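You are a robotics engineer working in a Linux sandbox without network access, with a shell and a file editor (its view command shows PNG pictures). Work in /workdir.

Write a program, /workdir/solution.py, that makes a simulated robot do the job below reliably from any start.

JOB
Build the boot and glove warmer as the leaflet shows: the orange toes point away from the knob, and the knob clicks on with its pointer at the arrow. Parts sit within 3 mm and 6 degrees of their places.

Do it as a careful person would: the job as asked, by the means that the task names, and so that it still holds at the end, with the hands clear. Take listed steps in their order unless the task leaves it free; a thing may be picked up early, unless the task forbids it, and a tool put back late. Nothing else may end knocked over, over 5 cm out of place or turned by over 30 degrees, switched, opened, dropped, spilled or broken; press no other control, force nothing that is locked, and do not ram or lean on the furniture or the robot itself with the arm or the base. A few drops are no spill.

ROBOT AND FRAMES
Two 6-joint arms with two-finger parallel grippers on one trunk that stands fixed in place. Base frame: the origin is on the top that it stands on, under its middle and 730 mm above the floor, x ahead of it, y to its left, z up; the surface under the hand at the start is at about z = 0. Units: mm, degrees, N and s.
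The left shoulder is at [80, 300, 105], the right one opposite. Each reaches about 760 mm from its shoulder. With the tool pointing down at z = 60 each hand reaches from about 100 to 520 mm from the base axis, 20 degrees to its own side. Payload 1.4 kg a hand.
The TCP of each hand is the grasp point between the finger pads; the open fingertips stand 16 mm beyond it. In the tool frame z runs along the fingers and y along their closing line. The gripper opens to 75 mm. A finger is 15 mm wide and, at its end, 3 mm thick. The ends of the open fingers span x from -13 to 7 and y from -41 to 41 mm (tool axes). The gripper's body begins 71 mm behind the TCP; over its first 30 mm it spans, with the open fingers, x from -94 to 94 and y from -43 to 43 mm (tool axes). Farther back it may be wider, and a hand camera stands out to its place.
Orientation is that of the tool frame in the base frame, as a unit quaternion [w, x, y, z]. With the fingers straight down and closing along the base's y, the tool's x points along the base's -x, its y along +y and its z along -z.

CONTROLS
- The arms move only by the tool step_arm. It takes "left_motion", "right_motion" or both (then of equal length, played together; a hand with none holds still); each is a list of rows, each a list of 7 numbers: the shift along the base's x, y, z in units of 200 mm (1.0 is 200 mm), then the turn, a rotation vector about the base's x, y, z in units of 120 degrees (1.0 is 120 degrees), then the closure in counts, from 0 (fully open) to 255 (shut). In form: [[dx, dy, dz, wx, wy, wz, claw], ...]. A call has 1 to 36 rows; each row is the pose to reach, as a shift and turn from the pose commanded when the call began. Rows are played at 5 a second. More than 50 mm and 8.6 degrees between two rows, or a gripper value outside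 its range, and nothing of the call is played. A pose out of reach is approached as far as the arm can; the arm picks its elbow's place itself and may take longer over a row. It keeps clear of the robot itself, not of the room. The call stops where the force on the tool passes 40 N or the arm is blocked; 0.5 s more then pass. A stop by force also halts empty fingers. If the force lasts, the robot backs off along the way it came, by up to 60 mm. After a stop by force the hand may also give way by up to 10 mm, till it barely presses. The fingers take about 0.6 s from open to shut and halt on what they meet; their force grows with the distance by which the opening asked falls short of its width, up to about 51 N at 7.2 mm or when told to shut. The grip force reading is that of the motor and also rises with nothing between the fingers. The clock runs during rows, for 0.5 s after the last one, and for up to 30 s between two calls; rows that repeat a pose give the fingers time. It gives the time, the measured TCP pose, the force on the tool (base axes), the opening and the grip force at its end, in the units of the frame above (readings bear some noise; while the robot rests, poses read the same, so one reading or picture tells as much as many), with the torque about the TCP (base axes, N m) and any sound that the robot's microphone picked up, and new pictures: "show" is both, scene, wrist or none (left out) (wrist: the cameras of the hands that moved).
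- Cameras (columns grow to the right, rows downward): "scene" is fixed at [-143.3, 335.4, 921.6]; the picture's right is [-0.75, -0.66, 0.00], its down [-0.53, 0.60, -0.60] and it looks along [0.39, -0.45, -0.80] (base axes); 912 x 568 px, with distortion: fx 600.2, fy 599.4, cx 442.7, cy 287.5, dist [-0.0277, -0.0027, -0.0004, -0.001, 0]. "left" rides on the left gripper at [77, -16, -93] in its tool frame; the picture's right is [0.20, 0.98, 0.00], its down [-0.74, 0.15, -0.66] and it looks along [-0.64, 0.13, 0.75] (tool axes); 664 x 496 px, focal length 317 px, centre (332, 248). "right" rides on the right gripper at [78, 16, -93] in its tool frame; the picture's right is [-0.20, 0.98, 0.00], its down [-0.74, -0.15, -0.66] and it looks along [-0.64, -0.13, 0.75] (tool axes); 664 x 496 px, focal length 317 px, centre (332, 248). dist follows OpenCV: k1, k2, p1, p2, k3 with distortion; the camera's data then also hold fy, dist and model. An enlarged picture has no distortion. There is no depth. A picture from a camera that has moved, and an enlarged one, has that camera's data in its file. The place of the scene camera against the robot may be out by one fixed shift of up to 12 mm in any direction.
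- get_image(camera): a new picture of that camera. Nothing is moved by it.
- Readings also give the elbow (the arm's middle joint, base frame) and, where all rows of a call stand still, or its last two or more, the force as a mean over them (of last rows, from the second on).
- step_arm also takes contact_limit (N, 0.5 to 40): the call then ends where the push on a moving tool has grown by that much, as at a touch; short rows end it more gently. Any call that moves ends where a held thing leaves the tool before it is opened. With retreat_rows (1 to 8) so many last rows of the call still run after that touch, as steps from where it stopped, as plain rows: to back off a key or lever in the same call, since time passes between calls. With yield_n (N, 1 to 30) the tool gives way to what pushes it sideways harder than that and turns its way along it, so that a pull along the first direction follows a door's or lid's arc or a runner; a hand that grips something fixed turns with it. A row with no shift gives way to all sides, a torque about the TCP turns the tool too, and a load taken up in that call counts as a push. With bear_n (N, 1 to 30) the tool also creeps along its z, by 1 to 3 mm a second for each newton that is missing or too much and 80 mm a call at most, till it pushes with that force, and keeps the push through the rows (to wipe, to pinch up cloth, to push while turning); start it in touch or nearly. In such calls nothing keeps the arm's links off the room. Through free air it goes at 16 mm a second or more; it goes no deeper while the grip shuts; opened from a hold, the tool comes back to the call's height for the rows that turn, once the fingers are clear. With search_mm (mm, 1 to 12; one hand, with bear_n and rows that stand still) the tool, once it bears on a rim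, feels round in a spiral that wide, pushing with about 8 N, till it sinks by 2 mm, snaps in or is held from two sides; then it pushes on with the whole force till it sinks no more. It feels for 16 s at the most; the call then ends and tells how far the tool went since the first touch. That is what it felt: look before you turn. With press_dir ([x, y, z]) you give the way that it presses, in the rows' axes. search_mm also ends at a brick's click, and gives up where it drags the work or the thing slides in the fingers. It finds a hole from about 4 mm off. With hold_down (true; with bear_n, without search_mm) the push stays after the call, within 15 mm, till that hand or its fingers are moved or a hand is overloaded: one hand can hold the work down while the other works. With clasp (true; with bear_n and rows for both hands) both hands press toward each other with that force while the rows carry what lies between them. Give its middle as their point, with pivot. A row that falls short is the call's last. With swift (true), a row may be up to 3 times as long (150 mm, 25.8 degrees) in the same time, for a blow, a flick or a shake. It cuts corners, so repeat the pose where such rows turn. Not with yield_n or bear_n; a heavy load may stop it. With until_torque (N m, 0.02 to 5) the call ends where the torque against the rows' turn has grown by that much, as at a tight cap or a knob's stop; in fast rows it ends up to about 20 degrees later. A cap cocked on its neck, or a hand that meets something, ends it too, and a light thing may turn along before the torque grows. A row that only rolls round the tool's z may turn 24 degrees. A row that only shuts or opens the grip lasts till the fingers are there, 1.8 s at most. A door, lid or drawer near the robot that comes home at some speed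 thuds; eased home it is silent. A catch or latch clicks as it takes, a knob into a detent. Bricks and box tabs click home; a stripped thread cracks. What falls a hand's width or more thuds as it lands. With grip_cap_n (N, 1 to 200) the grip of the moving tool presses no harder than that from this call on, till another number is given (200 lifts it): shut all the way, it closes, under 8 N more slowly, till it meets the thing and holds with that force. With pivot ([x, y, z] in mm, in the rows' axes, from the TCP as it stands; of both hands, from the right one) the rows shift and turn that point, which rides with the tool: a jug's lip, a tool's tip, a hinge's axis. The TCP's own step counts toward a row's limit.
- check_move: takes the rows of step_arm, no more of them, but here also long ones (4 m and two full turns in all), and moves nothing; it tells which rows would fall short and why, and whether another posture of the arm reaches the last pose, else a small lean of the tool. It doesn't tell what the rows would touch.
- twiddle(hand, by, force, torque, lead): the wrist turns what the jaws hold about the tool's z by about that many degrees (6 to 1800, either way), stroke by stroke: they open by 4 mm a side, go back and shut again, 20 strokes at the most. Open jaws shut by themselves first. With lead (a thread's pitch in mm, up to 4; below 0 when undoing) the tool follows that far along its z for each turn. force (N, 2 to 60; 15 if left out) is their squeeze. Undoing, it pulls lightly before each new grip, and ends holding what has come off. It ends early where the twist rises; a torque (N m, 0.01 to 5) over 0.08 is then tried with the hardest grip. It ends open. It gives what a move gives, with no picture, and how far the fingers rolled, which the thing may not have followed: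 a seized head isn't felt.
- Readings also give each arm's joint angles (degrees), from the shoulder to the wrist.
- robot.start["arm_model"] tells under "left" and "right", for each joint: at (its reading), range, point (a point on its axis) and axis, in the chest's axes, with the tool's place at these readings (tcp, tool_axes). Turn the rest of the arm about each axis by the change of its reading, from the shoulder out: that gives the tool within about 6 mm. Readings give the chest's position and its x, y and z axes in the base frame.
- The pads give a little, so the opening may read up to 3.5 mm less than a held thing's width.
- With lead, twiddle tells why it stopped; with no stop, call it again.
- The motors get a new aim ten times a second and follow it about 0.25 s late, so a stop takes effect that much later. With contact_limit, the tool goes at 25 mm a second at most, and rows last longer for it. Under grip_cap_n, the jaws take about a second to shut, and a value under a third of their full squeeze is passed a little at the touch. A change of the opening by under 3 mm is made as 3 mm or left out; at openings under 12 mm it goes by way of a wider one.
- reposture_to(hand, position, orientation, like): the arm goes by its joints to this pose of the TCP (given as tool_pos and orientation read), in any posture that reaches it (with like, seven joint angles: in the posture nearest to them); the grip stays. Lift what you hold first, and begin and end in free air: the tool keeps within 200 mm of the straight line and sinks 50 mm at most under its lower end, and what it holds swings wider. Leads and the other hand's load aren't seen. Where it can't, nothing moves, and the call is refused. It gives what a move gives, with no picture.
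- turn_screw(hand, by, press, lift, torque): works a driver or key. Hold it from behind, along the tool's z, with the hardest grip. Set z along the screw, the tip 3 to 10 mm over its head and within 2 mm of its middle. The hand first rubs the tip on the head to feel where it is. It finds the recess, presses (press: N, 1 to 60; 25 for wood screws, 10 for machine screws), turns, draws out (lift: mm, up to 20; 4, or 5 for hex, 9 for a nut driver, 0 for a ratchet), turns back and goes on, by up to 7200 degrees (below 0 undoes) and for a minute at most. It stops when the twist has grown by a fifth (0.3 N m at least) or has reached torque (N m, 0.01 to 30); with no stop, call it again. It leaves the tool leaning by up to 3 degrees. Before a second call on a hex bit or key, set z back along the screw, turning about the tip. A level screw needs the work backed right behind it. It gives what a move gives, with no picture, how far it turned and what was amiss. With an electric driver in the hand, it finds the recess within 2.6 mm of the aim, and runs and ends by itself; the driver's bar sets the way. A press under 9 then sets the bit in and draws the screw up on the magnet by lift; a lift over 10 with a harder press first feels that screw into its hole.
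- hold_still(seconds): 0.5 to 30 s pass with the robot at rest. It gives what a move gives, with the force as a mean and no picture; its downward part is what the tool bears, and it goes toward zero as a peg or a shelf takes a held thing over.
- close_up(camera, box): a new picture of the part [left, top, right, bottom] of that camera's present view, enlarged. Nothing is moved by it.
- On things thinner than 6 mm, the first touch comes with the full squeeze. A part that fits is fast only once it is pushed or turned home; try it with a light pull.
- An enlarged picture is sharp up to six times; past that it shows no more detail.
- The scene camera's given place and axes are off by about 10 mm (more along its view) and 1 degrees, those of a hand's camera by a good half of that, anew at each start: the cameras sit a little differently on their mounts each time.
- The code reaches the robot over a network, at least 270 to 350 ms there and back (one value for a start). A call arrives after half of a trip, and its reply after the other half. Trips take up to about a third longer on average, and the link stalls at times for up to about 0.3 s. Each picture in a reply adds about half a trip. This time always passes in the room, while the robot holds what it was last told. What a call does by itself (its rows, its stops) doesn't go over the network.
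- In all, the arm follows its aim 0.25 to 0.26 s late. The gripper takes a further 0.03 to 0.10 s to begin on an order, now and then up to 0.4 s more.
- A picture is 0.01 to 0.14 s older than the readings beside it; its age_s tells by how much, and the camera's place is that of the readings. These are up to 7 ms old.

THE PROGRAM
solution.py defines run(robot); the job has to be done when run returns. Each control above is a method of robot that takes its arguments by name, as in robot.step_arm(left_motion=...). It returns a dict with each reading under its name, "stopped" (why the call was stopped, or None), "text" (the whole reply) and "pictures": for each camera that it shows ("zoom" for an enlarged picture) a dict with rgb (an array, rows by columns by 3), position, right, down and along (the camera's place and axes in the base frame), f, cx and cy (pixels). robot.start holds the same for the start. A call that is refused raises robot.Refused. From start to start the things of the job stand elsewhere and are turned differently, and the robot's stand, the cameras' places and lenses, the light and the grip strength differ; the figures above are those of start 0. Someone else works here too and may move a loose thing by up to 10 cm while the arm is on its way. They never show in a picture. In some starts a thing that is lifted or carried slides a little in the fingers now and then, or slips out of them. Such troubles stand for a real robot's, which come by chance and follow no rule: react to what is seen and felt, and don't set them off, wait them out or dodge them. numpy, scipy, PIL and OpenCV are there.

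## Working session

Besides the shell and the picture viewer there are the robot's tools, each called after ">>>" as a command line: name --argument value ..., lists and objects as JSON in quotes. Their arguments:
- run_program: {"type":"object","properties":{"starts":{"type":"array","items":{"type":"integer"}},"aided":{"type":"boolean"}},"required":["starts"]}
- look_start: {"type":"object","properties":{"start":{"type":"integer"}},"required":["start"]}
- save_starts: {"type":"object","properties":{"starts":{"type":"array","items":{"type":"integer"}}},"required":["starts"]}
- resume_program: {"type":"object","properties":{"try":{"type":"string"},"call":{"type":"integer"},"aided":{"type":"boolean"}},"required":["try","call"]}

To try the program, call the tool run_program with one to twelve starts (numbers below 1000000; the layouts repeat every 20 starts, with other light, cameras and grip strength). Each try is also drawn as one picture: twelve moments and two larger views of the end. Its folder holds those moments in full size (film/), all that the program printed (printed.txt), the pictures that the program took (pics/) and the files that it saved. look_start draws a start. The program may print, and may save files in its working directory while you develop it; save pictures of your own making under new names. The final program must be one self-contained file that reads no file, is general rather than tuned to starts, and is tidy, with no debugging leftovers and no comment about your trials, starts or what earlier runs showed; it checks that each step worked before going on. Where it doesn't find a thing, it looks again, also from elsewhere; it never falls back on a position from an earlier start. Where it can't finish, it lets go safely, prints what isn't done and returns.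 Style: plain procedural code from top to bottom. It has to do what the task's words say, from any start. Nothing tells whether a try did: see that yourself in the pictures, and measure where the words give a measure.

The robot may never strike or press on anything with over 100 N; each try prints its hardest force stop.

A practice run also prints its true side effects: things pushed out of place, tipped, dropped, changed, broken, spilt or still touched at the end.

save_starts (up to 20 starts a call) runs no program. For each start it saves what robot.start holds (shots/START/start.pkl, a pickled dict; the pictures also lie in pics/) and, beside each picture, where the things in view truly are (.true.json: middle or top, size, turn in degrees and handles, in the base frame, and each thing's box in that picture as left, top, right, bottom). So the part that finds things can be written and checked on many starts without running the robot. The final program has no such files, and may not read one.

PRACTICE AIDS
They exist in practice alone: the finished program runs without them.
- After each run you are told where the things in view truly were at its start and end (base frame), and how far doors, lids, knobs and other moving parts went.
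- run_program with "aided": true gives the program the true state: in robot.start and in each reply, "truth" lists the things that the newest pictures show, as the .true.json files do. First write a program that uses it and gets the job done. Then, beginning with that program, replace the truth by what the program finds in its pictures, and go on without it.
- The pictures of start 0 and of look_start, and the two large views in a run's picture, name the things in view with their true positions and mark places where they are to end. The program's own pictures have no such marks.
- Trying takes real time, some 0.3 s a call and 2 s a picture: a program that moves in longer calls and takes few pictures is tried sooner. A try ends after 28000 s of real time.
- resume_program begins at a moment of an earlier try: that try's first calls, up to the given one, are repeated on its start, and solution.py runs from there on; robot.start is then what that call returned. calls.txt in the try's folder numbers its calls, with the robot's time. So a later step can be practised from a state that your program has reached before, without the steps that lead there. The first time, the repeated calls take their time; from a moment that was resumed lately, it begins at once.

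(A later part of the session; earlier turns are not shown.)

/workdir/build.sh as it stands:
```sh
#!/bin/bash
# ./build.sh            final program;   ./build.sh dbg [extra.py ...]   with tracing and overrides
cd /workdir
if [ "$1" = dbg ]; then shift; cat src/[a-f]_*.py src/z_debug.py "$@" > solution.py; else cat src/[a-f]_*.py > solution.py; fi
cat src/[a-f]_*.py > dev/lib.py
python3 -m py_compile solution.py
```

```bash
cd /workdir; wc -l src/*.py; cat src/f_task.py | sed -n 1,420p
```

```text
   234 src/a_geom.py
   205 src/b_models.py
   365 src/c_vision.py
   368 src/d_detect.py
   328 src/e_motion.py
   534 src/f_task.py
   170 src/z_debug.py
  2204 total
# ---------------------------------------------------------------- choosing how to hold a part
# A hold is the tool's pose in the part's frame. For each kind of part, in the leaflet's order: its holds with
# their widths and penalties, the turns that leave it the same, how deep it goes onto its seats, those seats
# in the base's frame, and the pushes that are tried to get it home.

def grips(frame, width, sides, tilts, back=0.0, rise=0.0, penalty=0.0):
    """Holds across the frame's y, from these sides and at these tilts, with the TCP so far short of its origin."""
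    leaning = shift(0, 0, rise * np.cos(np.radians(tilts))) @ rot_y(-np.array(tilts))
    holds = frame @ rot_z(np.array(sides))[:, None] @ leaning @ TOOL_DOWN @ shift(0, 0, -back)
    return [(hold, width, penalty) for hold in holds.reshape(-1, 4, 4)]


def part_facts(holds, turns, depth, seats, pushes=(10, 16)):
    holds, widths, penalties = map(np.array, zip(*holds))
    return SimpleNamespace(holds=holds, widths=widths, penalties=penalties, turns=rot_z(np.array(turns)),
                           depth=depth, seats=seats, pushes=pushes)


def seats_at(places, height):
    return [shift(x, y, height) for x, y in places]


AROUND, TILTS = np.arange(0, 360, 15), np.r_[-180:-48:12, -48:72:6, 72:180:12]
FILTER_HOLDS = (grips(shift(0, 0, 61), 12, [90], np.r_[-36:70:6])
                + grips(shift(0, 0, 55), 30, [0], [-108, -90, -72, -60, -54, -48, 48, 54, 60, 72, 90, 108], 13))
KNOB_HOLDS = (grips(shift(0, 0, 9), 30, AROUND, TILTS, 8, 3)
              + grips(shift(0, 0, 13), 30, AROUND + 7.5, np.r_[-12:48:6], 11, penalty=6))
GLOVE_HOLDS = grips(shift(0, 0, 20), 42, [0], TILTS) + grips(shift(0, 0, 20), 42, [0], TILTS, 12, penalty=14)
BOOT_HOLDS = [hold for x, z, tilts, back, penalty in [
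    (0, 36, TILTS, 0, 0), (25, 42, TILTS, 0, 8), (42, 47, TILTS, 0, 16), (-12, 46, TILTS, 0, 12),
    (-12, 47, TILTS[1::2], 11, 24), (15, 47, TILTS[1::2], 11, 24), (42, 47, TILTS[1::2], 11, 24),
    (0, 12, [-138, -132, -126, 126, 132, 138], 0, 8),
] for hold in grips(shift(x, 0, z), 42, [0, 180], tilts, back, penalty=penalty)]
BOOT_HOLDS += grips(shift(0, 0, 28) @ rot_x(90), 56, [0, 180], np.r_[-180:180:6], 9)
FIRM = (16, 22, 28, 30)
PARTS = {
    'filter': part_facts(FILTER_HOLDS, [0, 180], 40, [shift(SLOT_X, 0, 20)], FIRM),
    'knob': part_facts(KNOB_HOLDS, [0], 11.5, [shift(SHAFT_X, 0, DECK) @ rot_z(180)], FIRM),
    'short tube': part_facts(grips(shift(0, 0, 50), 42, [0], TILTS), AROUND, 18,
                             seats_at(FRONT_SEATS + REAR_SEATS, DECK)),
    'glove nozzle': part_facts(GLOVE_HOLDS, AROUND, 18, seats_at(FRONT_SEATS, DECK + 70)),
    'long tube': part_facts(grips(shift(0, 0, 72), 42, [0], TILTS), AROUND, 18, seats_at(REAR_SEATS, DECK + 70)),
    'boot nozzle': part_facts(BOOT_HOLDS, [0], 18, seats_at(REAR_SEATS, DECK + 170)),
}
HOVER = 18
# Margins and skews that are tried where a part stands close to something.
CRAMPED = [(3, 0), (0, 0), (0, 8), (0, -8), (0, 16), (0, -16), (0, 27), (0, -27), (-12, 27), (-12, -27)]


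def opening_for(width, margin=3, skew=0):
    return min(width + 10 + 4 * max(margin, 0) + 0.35 * abs(skew), 75)


def approach(tool, height, skew=0):
    """The tool's pose so high over a grip. With a skew it leans sideways by that angle and comes from that side."""
    return shift(0, 0, height) @ tool @ shift(0, np.add(height, 18) * np.tan(np.radians(skew)), 0) @ rot_x(skew)


def fits_between(kind, holds, opening, skew):
    """For each hold, whether the open fingers pass by the part when they come in with this skew."""
    pads = [(x, y, z) for z in range(15, -40, -6) for x in range(7, z - 23, -6) for y in (opening / 2, -opening / 2)]
    alone = SimpleNamespace(bodies=[(SHAPES[kind], np.eye(4))], fields=[])
    room = room_around(alone, apply(approach(holds, 0, skew), pads).reshape(-1, 3), False)
    return room.reshape(len(holds), len(pads)).min(1) > 0.5


def station_costs(job, hand, kind, places, holds, widths, scene, margin=3, skew=0, sink=0):
    """For each place of a part and each hold, the cost of working there and the best pose of the tool.

    With a margin below zero, a finger may have to wedge the part away from its neighbour by so many mm.
    To push, the arm must be free to sink by so many mm.
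    """
    part = PARTS[kind]
    tools = np.array(places)[:, None, None] @ part.turns[:, None] @ holds
    costs = np.full(tools.shape[:3], np.inf)
    for width in set(widths):
        opening = opening_for(width, margin, skew)
        chosen = (abs(tools[..., 2, 1]) < 0.14) & (tools[..., 2, 2] < -0.3) & (widths == width)
        if skew and (used := chosen.any((0, 1))).any():
            chosen[..., used] &= fits_between(kind, holds[used], opening, skew)
        wedged = tools[chosen] @ shift(0, np.sign(skew) * max(-margin, 0), 0)
        stops = approach(wedged, [[0], [part.depth + HOVER]], skew)
        balls = hand_balls(hand, opening)
        costs[chosen] = stop_costs(job, hand, stops, balls, scene, max(margin, 0))
        if sink or margin < 0:
            empty = SimpleNamespace(bodies=[], fields=[], other_q=scene.other_q)
            deepest = stop_costs(job, hand, approach(tools[chosen], [[-sink]], skew), balls, empty, 0)
            costs[chosen] += np.minimum(deepest / 2, 12 if sink else np.inf)
    costs += 0.02 * lean(tools @ TOOL_DOWN) + (25 if sink else 5) * np.maximum(tools[..., 2, 0], 0)
    return costs.min(1), np.take_along_axis(tools, costs.argmin(1)[:, None, :, None, None], 1)[:, 0]


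def seat_costs(job, hand, kind, holds, widths, margin=3):
    seats, scene = thing_pose(job.state, job.base) @ np.array(job.seats[kind]), surroundings(job, hand, parked=True)
    return station_costs(job, hand, kind, seats, holds, widths, scene, margin, sink=0.5 * PARTS[kind].pushes[-1])


def later_scene(job, hand, kind, but=None):
    """The surroundings as they will be once all parts up to this kind are fitted."""
    scene, kinds = surroundings(job, hand, but, parked=True), list(PARTS)
    scene.bodies += [(SHAPES[fitted], thing_pose(job.state, job.base) @ seat)
                     for fitted in kinds[:kinds.index(kind) + 1] for seat in job.seats[fitted]]
    return scene


def hemmed_in(job, thing):
    """Whether no hand will get at this part when its turn comes, as the warmer grows beside it."""
    part, place = PARTS[thing.kind], thing_pose(job.state, thing)
    return all(station_costs(job, hand, thing.kind, [place], part.holds, part.widths,
                             later_scene(job, hand, thing.kind, thing))[0].min() == np.inf for hand in SIDE)


def free_places(job, kind, stances):
    """A choice of poses in which a part could be stood on the table or, from a fallen stance, be laid there.

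    With each pose comes the spot where the part then rests: its x, y, heading and stance.
    """
    form, scene, places, spots = SHAPES[kind], surroundings(job, 'left', parked=True), [], []
    scene.bodies.append((STAND, np.eye(4)))
    laid = [stance for stance in stances if stance[2, 2] < 0.9]
    if laid:
        laid += resting(kind, rot_y([20, 93, 108])) if kind == 'knob' else STANCES[kind][1:2]
    for stance in [np.eye(4)] + laid:
        x, y, turn, roll = job.random.uniform((90, -480, 0, 0), (440, 480, 360, 360 * form.round), (900, 4)).T
        radius = np.linalg.norm(apply(stance, form.points)[:, :2], axis=1).max()
        free = np.flatnonzero(room_around(scene, np.c_[x, y, np.full(len(x), 10)], False) > radius + 22)
        settled = min(STANCES[kind], key=lambda other: abs(other - stance).sum())
        for k in free[:60 if form.round and stance[2, 2] == 1 else 400]:
            places.append(shift(x[k], y[k], 0) @ rot_z(turn[k]) @ stance @ rot_z(roll[k]))
            spots.append((x[k], y[k], turn[k], settled))
    return np.array(places), spots


def costs_to_go(job, kind, places):
    """What it costs to bring the part home, if need be by way of these places: from each hold, and from each place."""
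    part, there, from_hold = PARTS[kind], {}, {}
    for hand in SIDE:
        there[hand] = station_costs(job, hand, kind, places, part.holds, part.widths, later_scene(job, hand, kind))[0]
        from_hold[hand] = seat_costs(job, hand, kind, part.holds, part.widths)[0].min(0)
    for _ in range(4):
        from_place = np.min([(there[hand] + from_hold[hand] + part.penalties).min(1) for hand in SIDE], axis=0) + 10
        from_hold = {hand: np.minimum(from_hold[hand], (there[hand] + from_place[:, None]).min(0)) for hand in SIDE}
    return from_hold, from_place


def best_pick(job, things, ahead, margin=3, skew=0):
    """The cheapest way to take one of these things, given the costs that lie ahead of each hold."""
    kind, options = things[0].kind, []
    part = PARTS[kind]
    for hand in SIDE:
        for thing in things:
            place, scene = thing_pose(job.state, thing), surroundings(job, hand, thing, parked=True)
            costs, tools = station_costs(job, hand, kind, [place], part.holds, part.widths, scene, margin, skew)
            setbacks = (sum(thing.failures.values()) + thing.failures[hand]) * job.random.uniform(3, 5, len(part.holds))
            costs = costs[0] + part.penalties + ahead[hand] + setbacks + job.glare[hand] + 0.4 * abs(skew) + 3 - margin
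            best = costs.argmin()
            options.append(SimpleNamespace(cost=costs[best], thing=thing, hand=hand, margin=margin, skew=skew,
                                           hold=inverse(place) @ tools[0, best], width=part.widths[best]))
    return min(options, key=lambda option: option.cost)


def choose_pick(job, things):
    """Among things of one kind, the pick that leads to a seat most easily, directly or by way of the table."""
    kind = things[0].kind
    direct = {hand: seat_costs(job, hand, kind, PARTS[kind].holds, PARTS[kind].widths)[0].min(0) for hand in SIDE}
    plan = best_pick(job, things, direct)
    if plan.cost < 28:
        return plan
    ahead = costs_to_go(job, kind, free_places(job, kind, [thing.stance for thing in things])[0])[0]
    plan = best_pick(job, things, ahead)
    if plan.cost > 45:
        options = [best_pick(job, things, ahead, margin, skew) for margin, skew in CRAMPED]
        plan = min(options, key=lambda option: option.cost)
    if plan.cost < np.inf:
        return plan
    job.refused = {hand: np.zeros((0, 6)) for hand in SIDE}
    for thing in things:
        forget(job, thing)
    raise Trouble(f'no hand can take a {kind}')


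def choose_seat(job):
    """The number of the seat that the held part gets to best, and its pose there; or None if it has to be held anew."""
    held = job.held
    costs, tools = seat_costs(job, held.hand, held.kind, inverse(held.pose)[None], np.array([held.width]), 0.5)
    return (costs.argmin(), tools[costs.argmin(), 0] @ held.pose) if costs.min() < 50 and held.tries > 0 else None


def choose_place(job):
    """The pose on the table from which the held part is best taken again, and the spot where it will rest."""
    held, scene = job.held, surroundings(job, job.held.hand, parked=True)
    places, spots = free_places(job, held.kind, [held.stance])
    holds, widths = inverse(held.pose)[None], np.array([held.width])
    costs, tools = station_costs(job, held.hand, held.kind, places, holds, widths, scene, 0.5)
    costs = costs[:, 0] + np.minimum(costs_to_go(job, held.kind, places)[1], 400)
    if costs.min() == np.inf:
        raise Trouble(f'there is no place to put the {held.kind}')
    return tools[costs.argmin(), 0] @ held.pose, spots[costs.argmin()]


# ---------------------------------------------------------------- handling a part

def standoff(job, hand, kind, place, tool, skew=0):
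    """A height over a grip at which the fingers clear the part, or as near to that as the arm can."""
    least, clear = PARTS[kind].depth + HOVER, apply(place, SHAPES[kind].points)[:, 2].max() - tool[2, 3] + 36
    heights = np.linspace(least, max(least, clear + 0.4 * abs(skew)), 8)
    within = joint_room(joints_for(job.state, hand, approach(tool, heights, skew))) > 2
    return heights[within].max(initial=least)


def draw_back(job, hand, kind, place, width):
    """Open the fingers and lift them clear of the part at this place."""
    job.held, job.opening[hand], job.gripping[hand] = None, opening_for(width), False
    stay(job, hand, 3)
    tool = hand_pose(job, hand)
    slide(job, hand, shift(0, 0, standoff(job, hand, kind, place, tool)) @ tool, 15)


def grasp(job, plan):
    """Grip a thing. Returns whether it was still in its place and the fingers closed on it as they should."""
    thing, kind, hand, hold, width = plan.thing, plan.thing.kind, plan.hand, plan.hold, plan.width
    planned = thing_pose(job.state, thing)
    height = standoff(job, hand, kind, planned, planned @ hold, plan.skew)
    thing.failures[hand] += 1
    job.opening[hand], job.gripping[hand] = opening_for(width, plan.margin, plan.skew), False
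    travel(job, hand, joints_for(job.state, hand, approach(planned @ hold, height, plan.skew)))
    for height in (height - 18, 0):
        seen = look(job, hand).seen
        if thing not in seen or max(gap(planned, thing_pose(job.state, thing))) > 12:
            thing.unsure |= thing not in seen
            return False
        tool = approach(thing_pose(job.state, thing) @ hold, height, plan.skew)
        reach(job, hand, tool, 1.5 + 0.06 * abs(plan.skew), 15)
    look(job, hand)
    place = thing_pose(job.state, thing)
    slip = to_twist(inverse(hand_pose(job, hand)) @ place @ hold @ rot_x(plan.skew)) * (1, 0, 1, 0, 1, 0)
    job.gripping[hand] = True
    if not -4.5 < stay(job, hand, 5)[hand + '_grip_width'] - width < 2 + 0.35 * abs(plan.skew):
        draw_back(job, hand, kind, place, width)
        return False
    job.held = SimpleNamespace(kind=kind, hand=hand, width=width, pose=from_twist(slip) @ inverse(hold),
                               unslipped=inverse(hold), seen=False, stance=thing.stance, tries=0 if plan.skew else 2)
    job.opening[hand] = width
    if thing.extras:
        thing.kind, thing.stance, thing.extras, thing.unsure = 'rest', np.eye(4), [], False
    elif thing in job.things:
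        job.things.remove(thing)
    return True


def lift(job, height, step=5):
    """Aim the held part so many mm higher."""
    slide(job, job.held.hand, shift(0, 0, height) @ hand_pose(job, job.held.hand), step)


def pick(job, plan):
    if grasp(job, plan):
        upright = hand_pose(job, plan.hand) @ inverse(approach(np.eye(4), 0, plan.skew))
        slide(job, plan.hand, approach(upright, PARTS[job.held.kind].depth + HOVER, plan.skew), 12)
        look(job, plan.hand)


def bring(job, goal, within, step=10):
    """Move the held part in a straight line to this pose."""
    reach(job, job.held.hand, goal @ inverse(job.held.pose), within, step, job.held.pose[:3, 3])


def carry(job, goal):
    travel(job, job.held.hand, joints_for(job.state, job.held.hand, goal @ inverse(job.held.pose)))
    look(job, job.held.hand)


def press(job, force, rows, **options):
    """Push the held part straight down."""
    stay(job, job.held.hand, rows, bear_n=force, press_dir=[0, 0, -1], **options)


def ease_off(job):
    """Take the push off the held part, so that the hand doesn't lurch when the fingers open."""
    def load():
        return job.reply[job.held.hand + '_ft_force'][2]

    if load() > 7:
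        press(job, 1, 8)
    for _ in range(5):
        before = held_pose(job)[2, 3]
        if load() > 2.5:
            lift(job, 3.5)
        if load() <= 2.5 or held_pose(job)[2, 3] - before > 1.2:
            return


def leave(job, kind, *spot):
    """Note that a part has been left at this spot."""
    thing = add_thing(job, kind, *spot, (3, 3, 3))
    thing.unsure = False
    job.things.append(thing)
    return thing


def set_down(job, goal, spot):
    """Put the held part on the table."""
    held = job.held
    carry(job, shift(0, 0, PARTS[held.kind].depth + HOVER) @ goal)
    bring(job, shift(0, 0, 8) @ goal, 1.5)
    look(job, held.hand)
    bring(job, shift(0, 0, 2) @ goal, 1.5, 4)
    press(job, 2, 4)
    ease_off(job)
    leave(job, held.kind, *spot)
    draw_back(job, held.hand, held.kind, goal, held.width)
    look(job, held.hand)


def twisted(kind, error):
    return abs(heading(error)) if len(PARTS[kind].turns) <= 2 else 0


def push_home(job, seat):
    """Line the held part up over its seat, given in the base's frame, and push it on. Returns whether it is home."""
    held, part = job.held, PARTS[job.held.kind]

    def above(height):
        return thing_pose(job.state, job.base) @ shift(0, 0, height) @ seat

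    def error():
        return inverse(above(0)) @ held_pose(job)

    def height():
        return error()[2, 3]

    def entered():
        return -5 < height() < part.depth - 5.5 and np.linalg.norm(error()[:2, 3]) < 15

    def home():
        return 'snap' in job.heard if held.kind == 'knob' else height() < (0 if held.kind == 'filter' else 2)

    planned = above(0)
    if not entered():
        carry(job, above(part.depth + HOVER))
    for _ in range(4):
        if not entered():
            if job.base.unsure or gap(planned, above(0))[0] > 12 or not held.seen:
                return False
            bring(job, above(part.depth + 7), 1.2)
            look(job, held.hand)
            bring(job, above(part.depth + 3), 0.8, 3)
            job.heard = ''
            lift(job, part.depth - 9.5 - height(), 4)
        if entered():
            lift(job, max(-2.5 - height(), -16))
        else:
            press(job, 8, 6)
        if not entered():
            press(job, 12, 5, search_mm=3)
        for force in part.pushes:
            if entered() and not home():
                press(job, force, 8)
        ease_off(job)
        measure_held(job, take_view(job, held.hand))
        if lean(error()) > 3.5 and entered():
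            slide(job, held.hand, above(height()) @ inverse(held.pose))
            lift(job, -2 - height())
        if entered() and height() < 3.5 and (held.kind != 'knob' or home()):
            if twisted(held.kind, error()) > 2:
                slide(job, held.hand, held_pose(job) @ rot_z(-heading(error())) @ inverse(held.pose))
            return True
        lift(job, part.depth + 10 - height(), 6)
        look(job, held.hand)
    return False


def sits_well(kind, error):
    return error is not None and error[2, 3] < 3 and lean(error) < 5 and twisted(kind, error) < 4.5


def seat_error(job, hand, kind, seat):
    """How a part sits against its seat, or None if it isn't there. Only a fault is looked at again from elsewhere."""
    error = measure_seated(job, look(job, hand), kind, seat)
    for _ in range(2):
        if sits_well(kind, error):
            break
        view = look_at(job, apply(thing_pose(job.state, job.base) @ seat, SHAPES[kind].middle))
        again = measure_seated(job, view, kind, seat) if view else None
        error = error if again is None else again
    return error


def fit_on_seat(job, number, goal):
    """Put the held part on the seat with this number, where it has this pose, let go and correct it if need be."""
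    kind, hand, width = job.held.kind, job.held.hand, job.held.width
    seat = inverse(thing_pose(job.state, job.base)) @ goal
    for _ in range(3):
        if not push_home(job, seat):
            job.held.tries -= 1
            return
        hold, filled = inverse(job.held.unslipped), job.seats[kind].pop(number)
        job.done.append(kind)
        job.base.extras.append((SHAPES[kind], seat))
        draw_back(job, hand, kind, goal, width)
        error = seat_error(job, hand, kind, seat)
        if sits_well(kind, error):
            return
        del job.done[-1], job.base.extras[-1]
        job.seats[kind].insert(number, filled)
        if error is None:
            job.hints.append(goal[:3, 3])
            break
        place = thing_pose(job.state, job.base) @ seat @ error
        thing = leave(job, kind, *place[:2, 3], heading(place), shift(0, 0, place[2, 3]))
        if not grasp(job, SimpleNamespace(thing=thing, hand=hand, hold=hold, width=width, margin=3, skew=0)):
            break
        look(job, hand)
    raise Trouble(f'the {kind} is not on its seat')


# ---------------------------------------------------------------- the job

SURVEY = np.array([[-14.0, -43, 111, 82, 107, -88], [14, -25, 119, 40, 25, 106], [19, -21, 116, 66, 33, 101],
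                   [-64, -8, 97, 55, 51, 99], [-89, -40, 113, 82, 67, 105], [-130, -29, 101, 81, 57, 112]])
```

```bash
cd /workdir && cat src/f_task.py | sed -n 421,900p
```

```text
def study_survey(job, views):
    """Calibrate on these views and find in them as many of the things as they show."""
    for hand in SIDE:
        own = [view for view in views if view.hand == hand]
        for view in own:
            calibrate_on_fingers(job, view)
        table = table_colour(job, own)
        job.charts[hand], job.glare[hand] = colour_chart(table), max(table[2] - 200, 0) / 25
    for _ in range(2):
        job.bare[:] = False
        for view in sorted(views, key=lambda view: job.glare[view.hand]):
            study(job, view)


def survey(job):
    """Look over the whole table with both hands, from high above everything on it."""
    views = []
    for hand in SIDE:
        x, y, _ = tool_pose(hand, job.q[hand])[:3, 3]
        raised = shift(x, y, 200) @ rot_z(SIDE[hand] * job.q[hand][0]) @ rot_y(-22) @ TOOL_DOWN
        follow(job, hand, [solve_joints(hand, raised)])
        for q in SURVEY:
            follow(job, hand, [q])
            views.append(take_view(job, hand))
    study_survey(job, views)


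def next_things(job, kind):
    """The parts to choose from: those of this kind, but first any that should be moved out of the warmer's way."""
    for thing in job.things:
        if thing.kind in PARTS and not thing.checked and job.clearings < 12:
            thing.checked = not hemmed_in(job, thing)
            if not thing.checked:
                job.clearings += 1
                return [thing]
    return [thing for thing in job.things if thing.kind == kind]


def advance(job, kind):
    """Take the next step with a part of this kind."""
    find_all(job)
    if job.held is None:
        pick(job, choose_pick(job, next_things(job, kind)))
    elif job.held.kind == kind and (seat := choose_seat(job)):
        fit_on_seat(job, *seat)
    else:
        set_down(job, *choose_place(job))


def install(job, kind):
    """Fill all the seats for one kind of part."""
    troubles = 0
    for _ in range(30 + 6 * len(job.seats[kind])):
        if not job.seats[kind]:
            return
        try:
            advance(job, kind)
        except Trouble as trouble:
            print(f'{kind}: {trouble}')
            troubles += 1
        if troubles > 20:
            break
    raise Failure(f'a {kind} could not be fitted')


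def new_job(robot):
    job = SimpleNamespace(
        robot=robot, random=np.random.default_rng(0), heard='', clearings=0,
        state=np.tile(ARM_MEAN, 2), spread=np.diag(np.tile(ARM_SPREAD, 2) ** 2), charts={}, glare={},
        things=[], base=None, held=None, done=[], seats={kind: list(part.seats) for kind, part in PARTS.items()},
        bare=np.zeros(MAP_CELLS, bool), searched=np.zeros(MAP_CELLS), hints=[],
        opening=dict.fromkeys(SIDE, 75.0), gripping=dict.fromkeys(SIDE, False),
        play={hand: np.zeros(6) for hand in SIDE}, refused={hand: np.zeros((0, 6)) for hand in SIDE})
    note_reply(job, robot.start)
    return job


def let_go(job):
    """Put down the held part: on a free place if the arm gets there, else on whatever is under it."""
    try:
        set_down(job, *choose_place(job))
    except Trouble:
        if job.held:
            for _ in range(4):
                press(job, 2, 25)
            draw_back(job, job.held.hand, job.held.kind, held_pose(job), job.held.width)


def clear_hands(job):
    """Leave both hands empty and away from the warmer."""
    for _ in range(3):
        try:
            if job.held:
                let_go(job)
            for hand in SIDE:
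                travel(job, hand, PARKED)
            return
        except Trouble as trouble:
            print(f'Clearing the hands: {trouble}')


def run(robot):
    job = new_job(robot)
    try:
        survey(job)
        for kind in PARTS:
            install(job, kind)
    except (Failure, Trouble, np.linalg.LinAlgError) as reason:
        print(f'Stopped: {reason}')
    clear_hands(job)
    unfitted = [f'{len(seats)} x {kind}' for kind, seats in job.seats.items() if seats]
    print('Not fitted: ' + ', '.join(unfitted) if unfitted else 'The warmer is built.')
```

>>> run_program --starts '[405,406,410,413,417,418,429,432]'

```text
start 405: the program ran to its end; ended at 742 s after 415 calls; force stops 0; side effects: none; picture: runs/030_start405/film.png
truly, at the start (base frame, mm): short tube middle [407.0, 83.0, 44.0], turned -93.0 degrees; short tube middle [351.0, 227.0, 44.0], turned 176.0 degrees; short tube middle [219.0, -291.0, 44.0], turned -70.0 degrees; short tube middle [441.0, 3.0, 44.0], turned -91.0 degrees; long tube middle [317.0, 429.0, 59.0], turned 143.0 degrees; boot nozzle middle [441.0, 169.0, 28.0], turned -100.0 degrees; glove nozzle middle [22.0, 171.0, 32.0], turned -99.0 degrees; long tube middle [374.0, -198.0, 59.0], turned 141.0 degrees; boot nozzle middle [46.0, -124.0, 28.0], turned -8.0 degrees; glove nozzle middle [190.0, -403.0, 32.0], turned 143.0 degrees; air filter middle [151.0, 179.0, 36.0], turned 13.0 degrees; timer knob middle [346.0, -290.0, 9.0], turned -166.0 degrees; filter rest middle [151.0, 179.0, 9.0], turned 13.0 degrees; snow boot box middle [400.0, -595.0, 60.0], turned -88.0 degrees; work glove box middle [400.0, 595.0, 40.0], turned -92.0 degrees; warmer base middle [255.0, 0.0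, 39.0], turned -90.0 degrees
truly, at the end (base frame, mm): short tube middle [219.0, 97.0, 104.0], turned -78.0 degrees; short tube middle [297.0, 56.0, 104.0], turned 147.0 degrees; short tube middle [219.0, -97.0, 104.0], turned 4.0 degrees; short tube middle [297.0, -55.0, 104.0], turned -76.0 degrees; long tube middle [297.0, 56.0, 189.0], turned 38.0 degrees; boot nozzle middle [312.0, 55.0, 258.0], turned -90.0 degrees; glove nozzle middle [219.0, 97.0, 162.0], turned -99.0 degrees; long tube middle [297.0, -54.0, 189.0], turned 173.0 degrees; boot nozzle middle [312.0, -54.0, 258.0], turned -90.0 degrees; glove nozzle middle [219.0, -97.0, 162.0], turned -52.0 degrees; air filter middle [251.0, 0.0, 52.0], turned -90.0 degrees; timer knob middle [209.0, 0.0, 69.0], turned -90.0 degrees; work glove box middle [400.0, 595.0, 40.0], turned -92.0 degrees; snow boot box middle [400.0, -595.0, 60.0], turned -88.0 degrees
The warmer is built.

start 406: the program ran to its end; ended at 733 s after 414 calls; force stops 0; side effects: none; picture: runs/030_start406/film.png
truly, at the start (base frame, mm): short tube middle [164.0, 109.0, 44.0], turned 65.0 degrees; short tube middle [84.0, -146.0, 44.0], turned 125.0 degrees; short tube middle [295.0, -575.0, 44.0], turned 130.0 degrees; short tube middle [392.0, -262.0, 44.0], turned 161.0 degrees; long tube middle [407.0, -133.0, 59.0], turned 36.0 degrees; boot nozzle middle [313.0, 11.0, 28.0], turned 80.0 degrees; glove nozzle middle [418.0, 115.0, 32.0], turned -80.0 degrees; long tube middle [396.0, -331.0, 59.0], turned 160.0 degrees; boot nozzle middle [319.0, -439.0, 28.0], turned -10.0 degrees; glove nozzle middle [155.0, -414.0, 32.0], turned -156.0 degrees; air filter middle [162.0, -15.0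, 36.0], turned 4.0 degrees; timer knob middle [250.0, -415.0, 9.0], turned -114.0 degrees; work glove box middle [400.0, 395.0, 40.0], turned -92.0 degrees; warmer base middle [255.0, -200.0, 39.0], turned -90.0 degrees; leaflet middle [629.0, -214.0, 133.0], turned -80.0 degrees; flower pot middle [680.0, 420.0, 60.0], turned -90.0 degrees
truly, at the end (base frame, mm): short tube middle [297.0, -255.0, 104.0], turned 5.0 degrees; short tube middle [296.0, -145.0, 104.0], turned 98.0 degrees; short tube middle [219.0, -104.0, 104.0], turned -156.0 degrees; short tube middle [219.0, -297.0, 104.0], turned 114.0 degrees; long tube middle [297.0, -255.0, 189.0], turned -38.0 degrees; boot nozzle middle [312.0, -255.0, 258.0], turned -90.0 degrees; glove nozzle middle [220.0, -104.0, 162.0], turned -124.0 degrees; long tube middle [296.0, -145.0, 189.0], turned 171.0 degrees; boot nozzle middle [311.0, -145.0, 258.0], turned -89.0 degrees; glove nozzle middle [219.0, -297.0, 162.0], turned -170.0 degrees; air filter middle [251.0, -200.0, 51.0], turned 90.0 degrees; timer knob middle [209.0, -200.0, 69.0], turned -90.0 degrees; snow boot box middle [400.0, -795.0, 60.0], turned -88.0 degrees
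The warmer is built.

start 410: the program ran to its end; ended at 678 s after 368 calls; force stops 0; side effects: none; picture: runs/030_start410/film.png
truly, at the start (base frame, mm): short tube middle [400.0, 58.0, 44.0], turned 134.0 degrees; short tube middle [386.0, 409.0, 44.0], turned 121.0 degrees; short tube middle [199.0, -28.0, 44.0], turned 46.0 degrees; short tube middle [116.0, 90.0, 44.0], turned 145.0 degrees; long tube middle [131.0, 544.0, 59.0], turned -71.0 degrees; boot nozzle middle [325.0, 598.0, 28.0], turned -103.0 degrees; glove nozzle middle [259.0, 528.0, 32.0], turned 166.0 degrees; long tube middle [300.0, -190.0, 59.0], turned -103.0 degrees; boot nozzle middle [159.0, -207.0, 28.0], turned -105.0 degrees; glove nozzle middle [466.0, -38.0, 32.0], turned -172.0 degrees; air filter middle [224.0, 392.0, 36.0], turned -33.0 degrees; timer knob middle [355.0, -55.0, 9.0], turned 152.0 degrees; snow boot box middle [402.0, -400.0, 60.0], turned -87.0 degrees; warmer base middle [255.0, 200.0, 39.0], turned -90.0 degrees; filter rest middle [224.0, 392.0, 9.0], turned -33.0 degrees; leaflet middle [631.0, 258.0, 133.0], turned -81.0 degrees
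truly, at the end (base frame, mm): short tube middle [219.0, 104.0, 104.0], turned 89.0 degrees; short tube middle [297.0, 145.0, 104.0], turned 76.0 degrees; short tube middle [297.0, 255.0, 104.0], turned 107.0 degrees; short tube middle [219.0, 297.0, 104.0], turned -126.0 degrees; long tube middle [297.0, 146.0, 189.0], turned -175.0 degrees; boot nozzle middle [313.0, 257.0, 258.0], turned -86.0 degrees; glove nozzle middle [220.0, 297.0, 162.0], turned 106.0 degrees; long tube middle [298.0, 255.0, 189.0], turned -58.0 degrees; boot nozzle middle [311.0, 146.0, 258.0], turned -90.0 degrees; glove nozzle middle [219.0, 104.0, 162.0], turned -126.0 degrees; air filter middle [251.0, 200.0, 51.0], turned -90.0 degrees; timer knob middle [209.0, 200.0, 69.0], turned -92.0 degrees; filter rest middle [224.0, 392.0, 9.0], turned -33.0 degrees; work glove box middle [400.0, 795.0, 40.0], turned -92.0 degrees
The warmer is built.

start 413: the program ran to its end; ended at 727 s after 413 calls; force stops 0; side effects: none; picture: runs/030_start413/film.png
truly, at the start (base frame, mm): short tube middle [328.0, 334.0, 44.0], turned -33.0 degrees; short tube middle [93.0, 45.0, 44.0], turned 63.0 degrees; short tube middle [430.0, -175.0, 44.0], turned -43.0 degrees; short tube middle [277.0, -285.0, 44.0], turned 133.0 degrees; long tube middle [434.0, 141.0, 59.0], turned -21.0 degrees; boot nozzle middle [404.0, -42.0, 28.0], turned -137.0 degrees; glove nozzle middle [126.0, 131.0, 32.0], turned 1.0 degrees; long tube middle [180.0, -454.0, 59.0], turned -24.0 degrees; boot nozzle middle [311.0, -463.0, 28.0], turned 48.0 degrees; glove nozzle middle [380.0, -283.0, 32.0], turned -99.0 degrees; air filter middle [245.0, 82.0, 36.0], turned -17.0 degrees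; timer knob middle [229.0, -383.0, 9.0], turned -21.0 degrees; work glove box middle [400.0, 495.0, 40.0], turned -92.0 degrees; warmer base middle [255.0, -100.0, 39.0], turned -90.0 degrees; leaflet middle [588.0, -101.0, 133.0], turned -88.0 degrees; filter rest middle [245.0, 82.0, 9.0], turned -17.0 degrees
truly, at the end (base frame, mm): short tube middle [219.0, -197.0, 104.0], turned -167.0 degrees; short tube middle [219.0, -3.0, 104.0], turned 123.0 degrees; short tube middle [297.0, -45.0, 104.0], turned -134.0 degrees; short tube middle [297.0, -155.0, 104.0], turned -122.0 degrees; long tube middle [297.0, -46.0, 189.0], turned -50.0 degrees; boot nozzle middle [313.0, -155.0, 258.0], turned -91.0 degrees; glove nozzle middle [219.0, -3.0, 162.0], turned -29.0 degrees; long tube middle [298.0, -155.0, 189.0], turned 80.0 degrees; boot nozzle middle [312.0, -46.0, 258.0], turned -90.0 degrees; glove nozzle middle [220.0, -197.0, 162.0], turned -69.0 degrees; air filter middle [251.0, -100.0, 51.0], turned 90.0 degrees; timer knob middle [209.0, -100.0, 69.0], turned -88.0 degrees; snow boot box middle [400.0, -695.0, 60.0], turned -88.0 degrees; work glove box middle [400.0, 495.0, 40.0], turned -92.0 degrees
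The warmer is built.

start 417: the program ran to its end; ended at 771 s after 421 calls; force stops 0; side effects: none; picture: runs/030_start417/film.png
truly, at the start (base frame, mm): short tube middle [453.0, 258.0, 44.0], turned 21.0 degrees; short tube middle [148.0, 471.0, 44.0], turned 129.0 degrees; short tube middle [407.0, -57.0, 44.0], turned -45.0 degrees; short tube middle [188.0, -205.0, 44.0], turned -146.0 degrees; long tube middle [406.0, 84.0, 59.0], turned -121.0 degrees; boot nozzle middle [321.0, 318.0, 28.0], turned -43.0 degrees; glove nozzle middle [414.0, 376.0, 32.0], turned -95.0 degrees; long tube middle [193.0, -115.0, 59.0], turned 160.0 degrees; boot nozzle middle [86.0, 110.0, 28.0], turned 105.0 degrees; glove nozzle middle [358.0, -301.0, 32.0], turned -120.0 degrees; air filter middle [206.0, 294.0, 36.0], turned 14.0 degrees; timer knob middle [82.0, -57.0, 9.0], turned -174.0 degrees; snow boot box middle [400.0, -495.0, 60.0], turned -88.0 degrees; filter rest middle [206.0, 294.0, 9.0], turned 14.0 degrees; warmer base middle [255.0, 100.0, 39.0], turned -90.0 degrees; leaflet middle [594.0, -13.0, 133.0], turned -95.0 degrees
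truly, at the end (base frame, mm): short tube middle [220.0, 3.0, 104.0], turned -84.0 degrees; short tube middle [297.0, 155.0, 104.0], turned 25.0 degrees; short tube middle [297.0, 45.0, 104.0], turned -75.0 degrees; short tube middle [219.0, 196.0, 104.0], turned -102.0 degrees; long tube middle [298.0, 155.0, 189.0], turned -73.0 degrees; boot nozzle middle [312.0, 155.0, 258.0], turned -91.0 degrees; glove nozzle middle [219.0, 196.0, 162.0], turned 175.0 degrees; long tube middle [297.0, 44.0, 189.0], turned -171.0 degrees; boot nozzle middle [312.0, 44.0, 258.0], turned -90.0 degrees; glove nozzle middle [220.0, 3.0, 162.0], turned -60.0 degrees; air filter middle [251.0, 100.0, 51.0], turned -90.0 degrees; timer knob middle [209.0, 100.0, 69.0], turned -90.0 degrees; snow boot box middle [400.0, -495.0, 60.0], turned -88.0 degrees; work glove box middle [400.0, 695.0, 40.0], turned -92.0 degrees
boot nozzle: a pose is out of the left arm's reach
The warmer is built.

start 418: the program ran to its end; ended at 716 s after 401 calls; force stops 0; side effects: none; picture: runs/030_start418/film.png
truly, at the start (base frame, mm): short tube middle [191.0, 149.0, 44.0], turned -44.0 degrees; short tube middle [414.0, 31.0, 44.0], turned 165.0 degrees; short tube middle [158.0, -561.0, 44.0], turned -65.0 degrees; short tube middle [113.0, -676.0, 44.0], turned -85.0 degrees; long tube middle [208.0, 6.0, 59.0], turned 164.0 degrees; boot nozzle middle [107.0, 92.0, 28.0], turned -23.0 degrees; glove nozzle middle [325.0, -104.0, 32.0], turned 150.0 degrees; long tube middle [12.0, -432.0, 59.0], turned 142.0 degrees; boot nozzle middle [336.0, -352.0, 28.0], turned -170.0 degrees; glove nozzle middle [165.0, -433.0, 32.0], turned 13.0 degrees; air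 filter middle [51.0, -109.0, 36.0], turned 4.0 degrees; timer knob middle [340.0, -538.0, 9.0], turned 84.0 degrees; work glove box middle [350.0, 345.0, 40.0], turned -92.0 degrees; leaflet middle [506.0, -374.0, 133.0], turned -89.0 degrees; warmer base middle [205.0, -250.0, 39.0], turned -90.0 degrees; flower pot middle [630.0, 370.0, 60.0], turned -90.0 degrees
truly, at the end (base frame, mm): short tube middle [169.0, -347.0, 104.0], turned -163.0 degrees; short tube middle [169.0, -153.0, 104.0], turned 135.0 degrees; short tube middle [248.0, -195.0, 104.0], turned 41.0 degrees; short tube middle [247.0, -305.0, 104.0], turned 20.0 degrees; long tube middle [248.0, -195.0, 189.0], turned 135.0 degrees; boot nozzle middle [264.0, -194.0, 258.0], turned -90.0 degrees; glove nozzle middle [169.0, -154.0, 162.0], turned -165.0 degrees; boot nozzle middle [263.0, -305.0, 258.0], turned -91.0 degrees; glove nozzle middle [169.0, -348.0, 162.0], turned 119.0 degrees; air filter middle [201.0, -250.0, 51.0], turned 90.0 degrees; timer knob middle [159.0, -250.0, 69.0], turned -91.0 degrees; snow boot box middle [350.0, -845.0, 60.0], turned -88.0 degrees
The warmer is built.

start 429: the program ran to its end; ended at 832 s after 451 calls; force stops 0; side effects: none; picture: runs/030_start429/film.png
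truly, at the start (base frame, mm): short tube middle [294.0, 239.0, 44.0], turned -127.0 degrees; short tube middle [319.0, 350.0, 44.0], turned 145.0 degrees; short tube middle [95.0, -80.0, 44.0], turned -131.0 degrees; long tube middle [428.0, -36.0, 59.0], turned -179.0 degrees; boot nozzle middle [10.0, 180.0, 28.0], turned 68.0 degrees; glove nozzle middle [396.0, 84.0, 32.0], turned -164.0 degrees; long tube middle [142.0, -445.0, 59.0], turned 135.0 degrees; boot nozzle middle [260.0, -474.0, 28.0], turned 82.0 degrees; glove nozzle middle [354.0, -526.0, 32.0], turned 106.0 degrees; air filter middle [229.0, 89.0, 36.0], turned -35.0 degrees; timer knob middle [369.0, -432.0, 9.0], turned 42.0 degrees; work glove box middle [400.0, 495.0, 40.0], turned -92.0 degrees; warmer base middle [255.0, -100.0, 39.0], turned -90.0 degrees; filter rest middle [229.0, 89.0, 9.0], turned -35.0 degrees; leaflet middle [578.0, 25.0, 133.0], turned -88.0 degrees; flower pot middle [680.0, 520.0, 60.0], turned -90.0 degrees
truly, at the end (base frame, mm): short tube middle [219.0, -4.0, 104.0], turned -170.0 degrees; short tube middle [219.0, -197.0, 104.0], turned 11.0 degrees; short tube middle [297.0, -45.0, 104.0], turned -129.0 degrees; short tube middle [297.0, -154.0, 104.0], turned -176.0 degrees; long tube middle [297.0, -45.0, 189.0], turned -119.0 degrees; boot nozzle middle [312.0, -154.0, 258.0], turned -90.0 degrees; glove nozzle middle [220.0, -4.0, 162.0], turned 166.0 degrees; long tube middle [298.0, -154.0, 189.0], turned 165.0 degrees; boot nozzle middle [312.0, -45.0, 258.0], turned -90.0 degrees; glove nozzle middle [219.0, -196.0, 162.0], turned -134.0 degrees; air filter middle [251.0, -100.0, 52.0], turned -90.0 degrees; timer knob middle [209.0,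 -100.0, 69.0], turned -89.0 degrees; snow boot box middle [400.0, -695.0, 60.0], turned -88.0 degrees
The warmer is built.

start 432: the program ran to its end; ended at 772 s after 437 calls; force stops 0; side effects: none; picture: runs/030_start432/film.png
truly, at the start (base frame, mm): short tube middle [261.0, 126.0, 44.0], turned 31.0 degrees; short tube middle [156.0, 64.0, 44.0], turned -172.0 degrees; short tube middle [385.0, -581.0, 44.0], turned -166.0 degrees; short tube middle [287.0, -526.0, 44.0], turned 110.0 degrees; long tube middle [276.0, 5.0, 59.0], turned -142.0 degrees; boot nozzle middle [393.0, -110.0, 28.0], turned 77.0 degrees; glove nozzle middle [53.0, 151.0, 32.0], turned 88.0 degrees; long tube middle [433.0, -281.0, 59.0], turned -13.0 degrees; boot nozzle middle [51.0, -461.0, 28.0], turned 72.0 degrees; glove nozzle middle [172.0, -459.0, 32.0], turned -48.0 degrees; air filter middle [99.0, -75.0, 36.0], turned 5.0 degrees; timer knob middle [136.0, -375.0, 9.0], turned 156.0 degrees; work glove box middle [400.0, 395.0, 40.0], turned -92.0 degrees; leaflet middle [590.0, -329.0, 133.0], turned -85.0 degrees; warmer base middle [255.0, -200.0, 39.0], turned -90.0 degrees; flower pot middle [680.0, 420.0, 60.0], turned -90.0 degrees
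truly, at the end (base frame, mm): short tube middle [219.0, -103.0, 104.0], turned 17.0 degrees; short tube middle [297.0, -145.0, 104.0], turned 143.0 degrees; short tube middle [219.0, -297.0, 104.0], turned -121.0 degrees; short tube middle [297.0, -255.0, 104.0], turned 170.0 degrees; long tube middle [298.0, -145.0, 189.0], turned -142.0 degrees; boot nozzle middle [313.0, -255.0, 258.0], turned -90.0 degrees; glove nozzle middle [220.0, -297.0, 162.0], turned -1.0 degrees; long tube middle [298.0, -255.0, 189.0], turned -43.0 degrees; boot nozzle middle [313.0, -144.0, 258.0], turned -90.0 degrees; glove nozzle middle [220.0, -103.0, 162.0], turned 86.0 degrees; air filter middle [251.0, -200.0, 51.0], turned 90.0 degrees; timer knob middle [209.0, -200.0, 69.0], turned -90.0 degrees; snow boot box middle [400.0, -795.0, 60.0], turned -88.0 degrees
The warmer is built.
```

View /workdir/runs/030_start410/film.png

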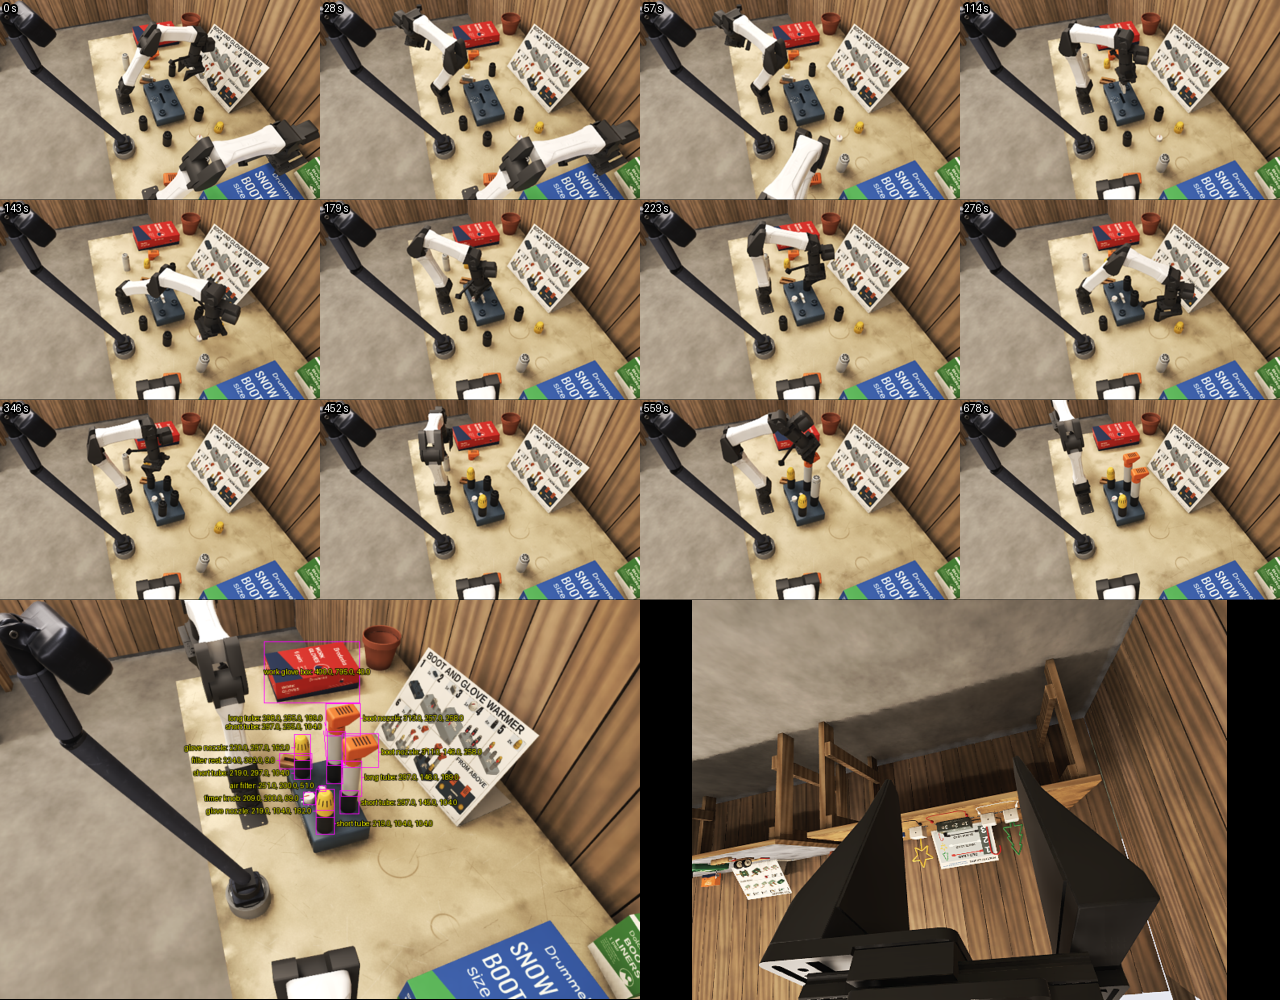

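View /workdir/runs/030_start418/film.png

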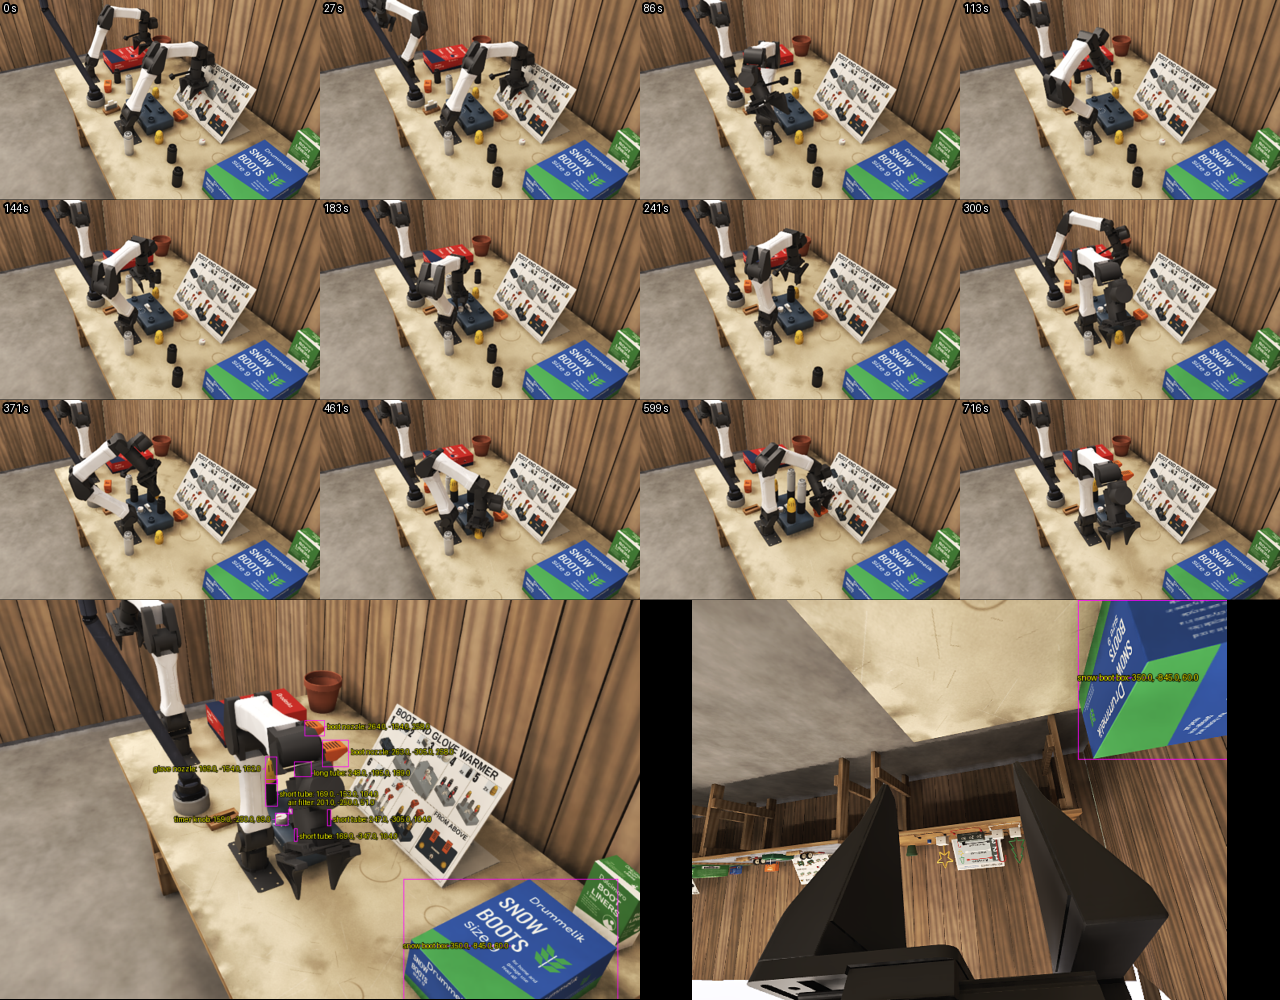

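```bash
cd /workdir; md5sum solution.py; cp solution.py tmp/solution_030.py; ls runs/030_start410; head -5 runs/030_start410/calls.txt; for d in runs/030_*; do echo $d $(grep -c -i thud $d/calls.txt) $(cat $d/printed.txt | tr '\n' '|'); done
```

```text
90c7025219b9a87adcc0360a45113e8a  solution.py
calls.txt
film
film.png
pics
printed.txt
solution.py
1 1.5 s step_arm
2 4.6 s step_arm
3 5.7 s step_arm
4 9.6 s step_arm
5 13.1 s step_arm
runs/030_start405 0 The warmer is built.|
runs/030_start406 0 The warmer is built.|
runs/030_start410 0 The warmer is built.|
runs/030_start413 0 The warmer is built.|
runs/030_start417 0 boot nozzle: a pose is out of the left arm's reach|The warmer is built.|
runs/030_start418 0 The warmer is built.|
runs/030_start429 0 The warmer is built.|
runs/030_start432 0 The warmer is built.|
```

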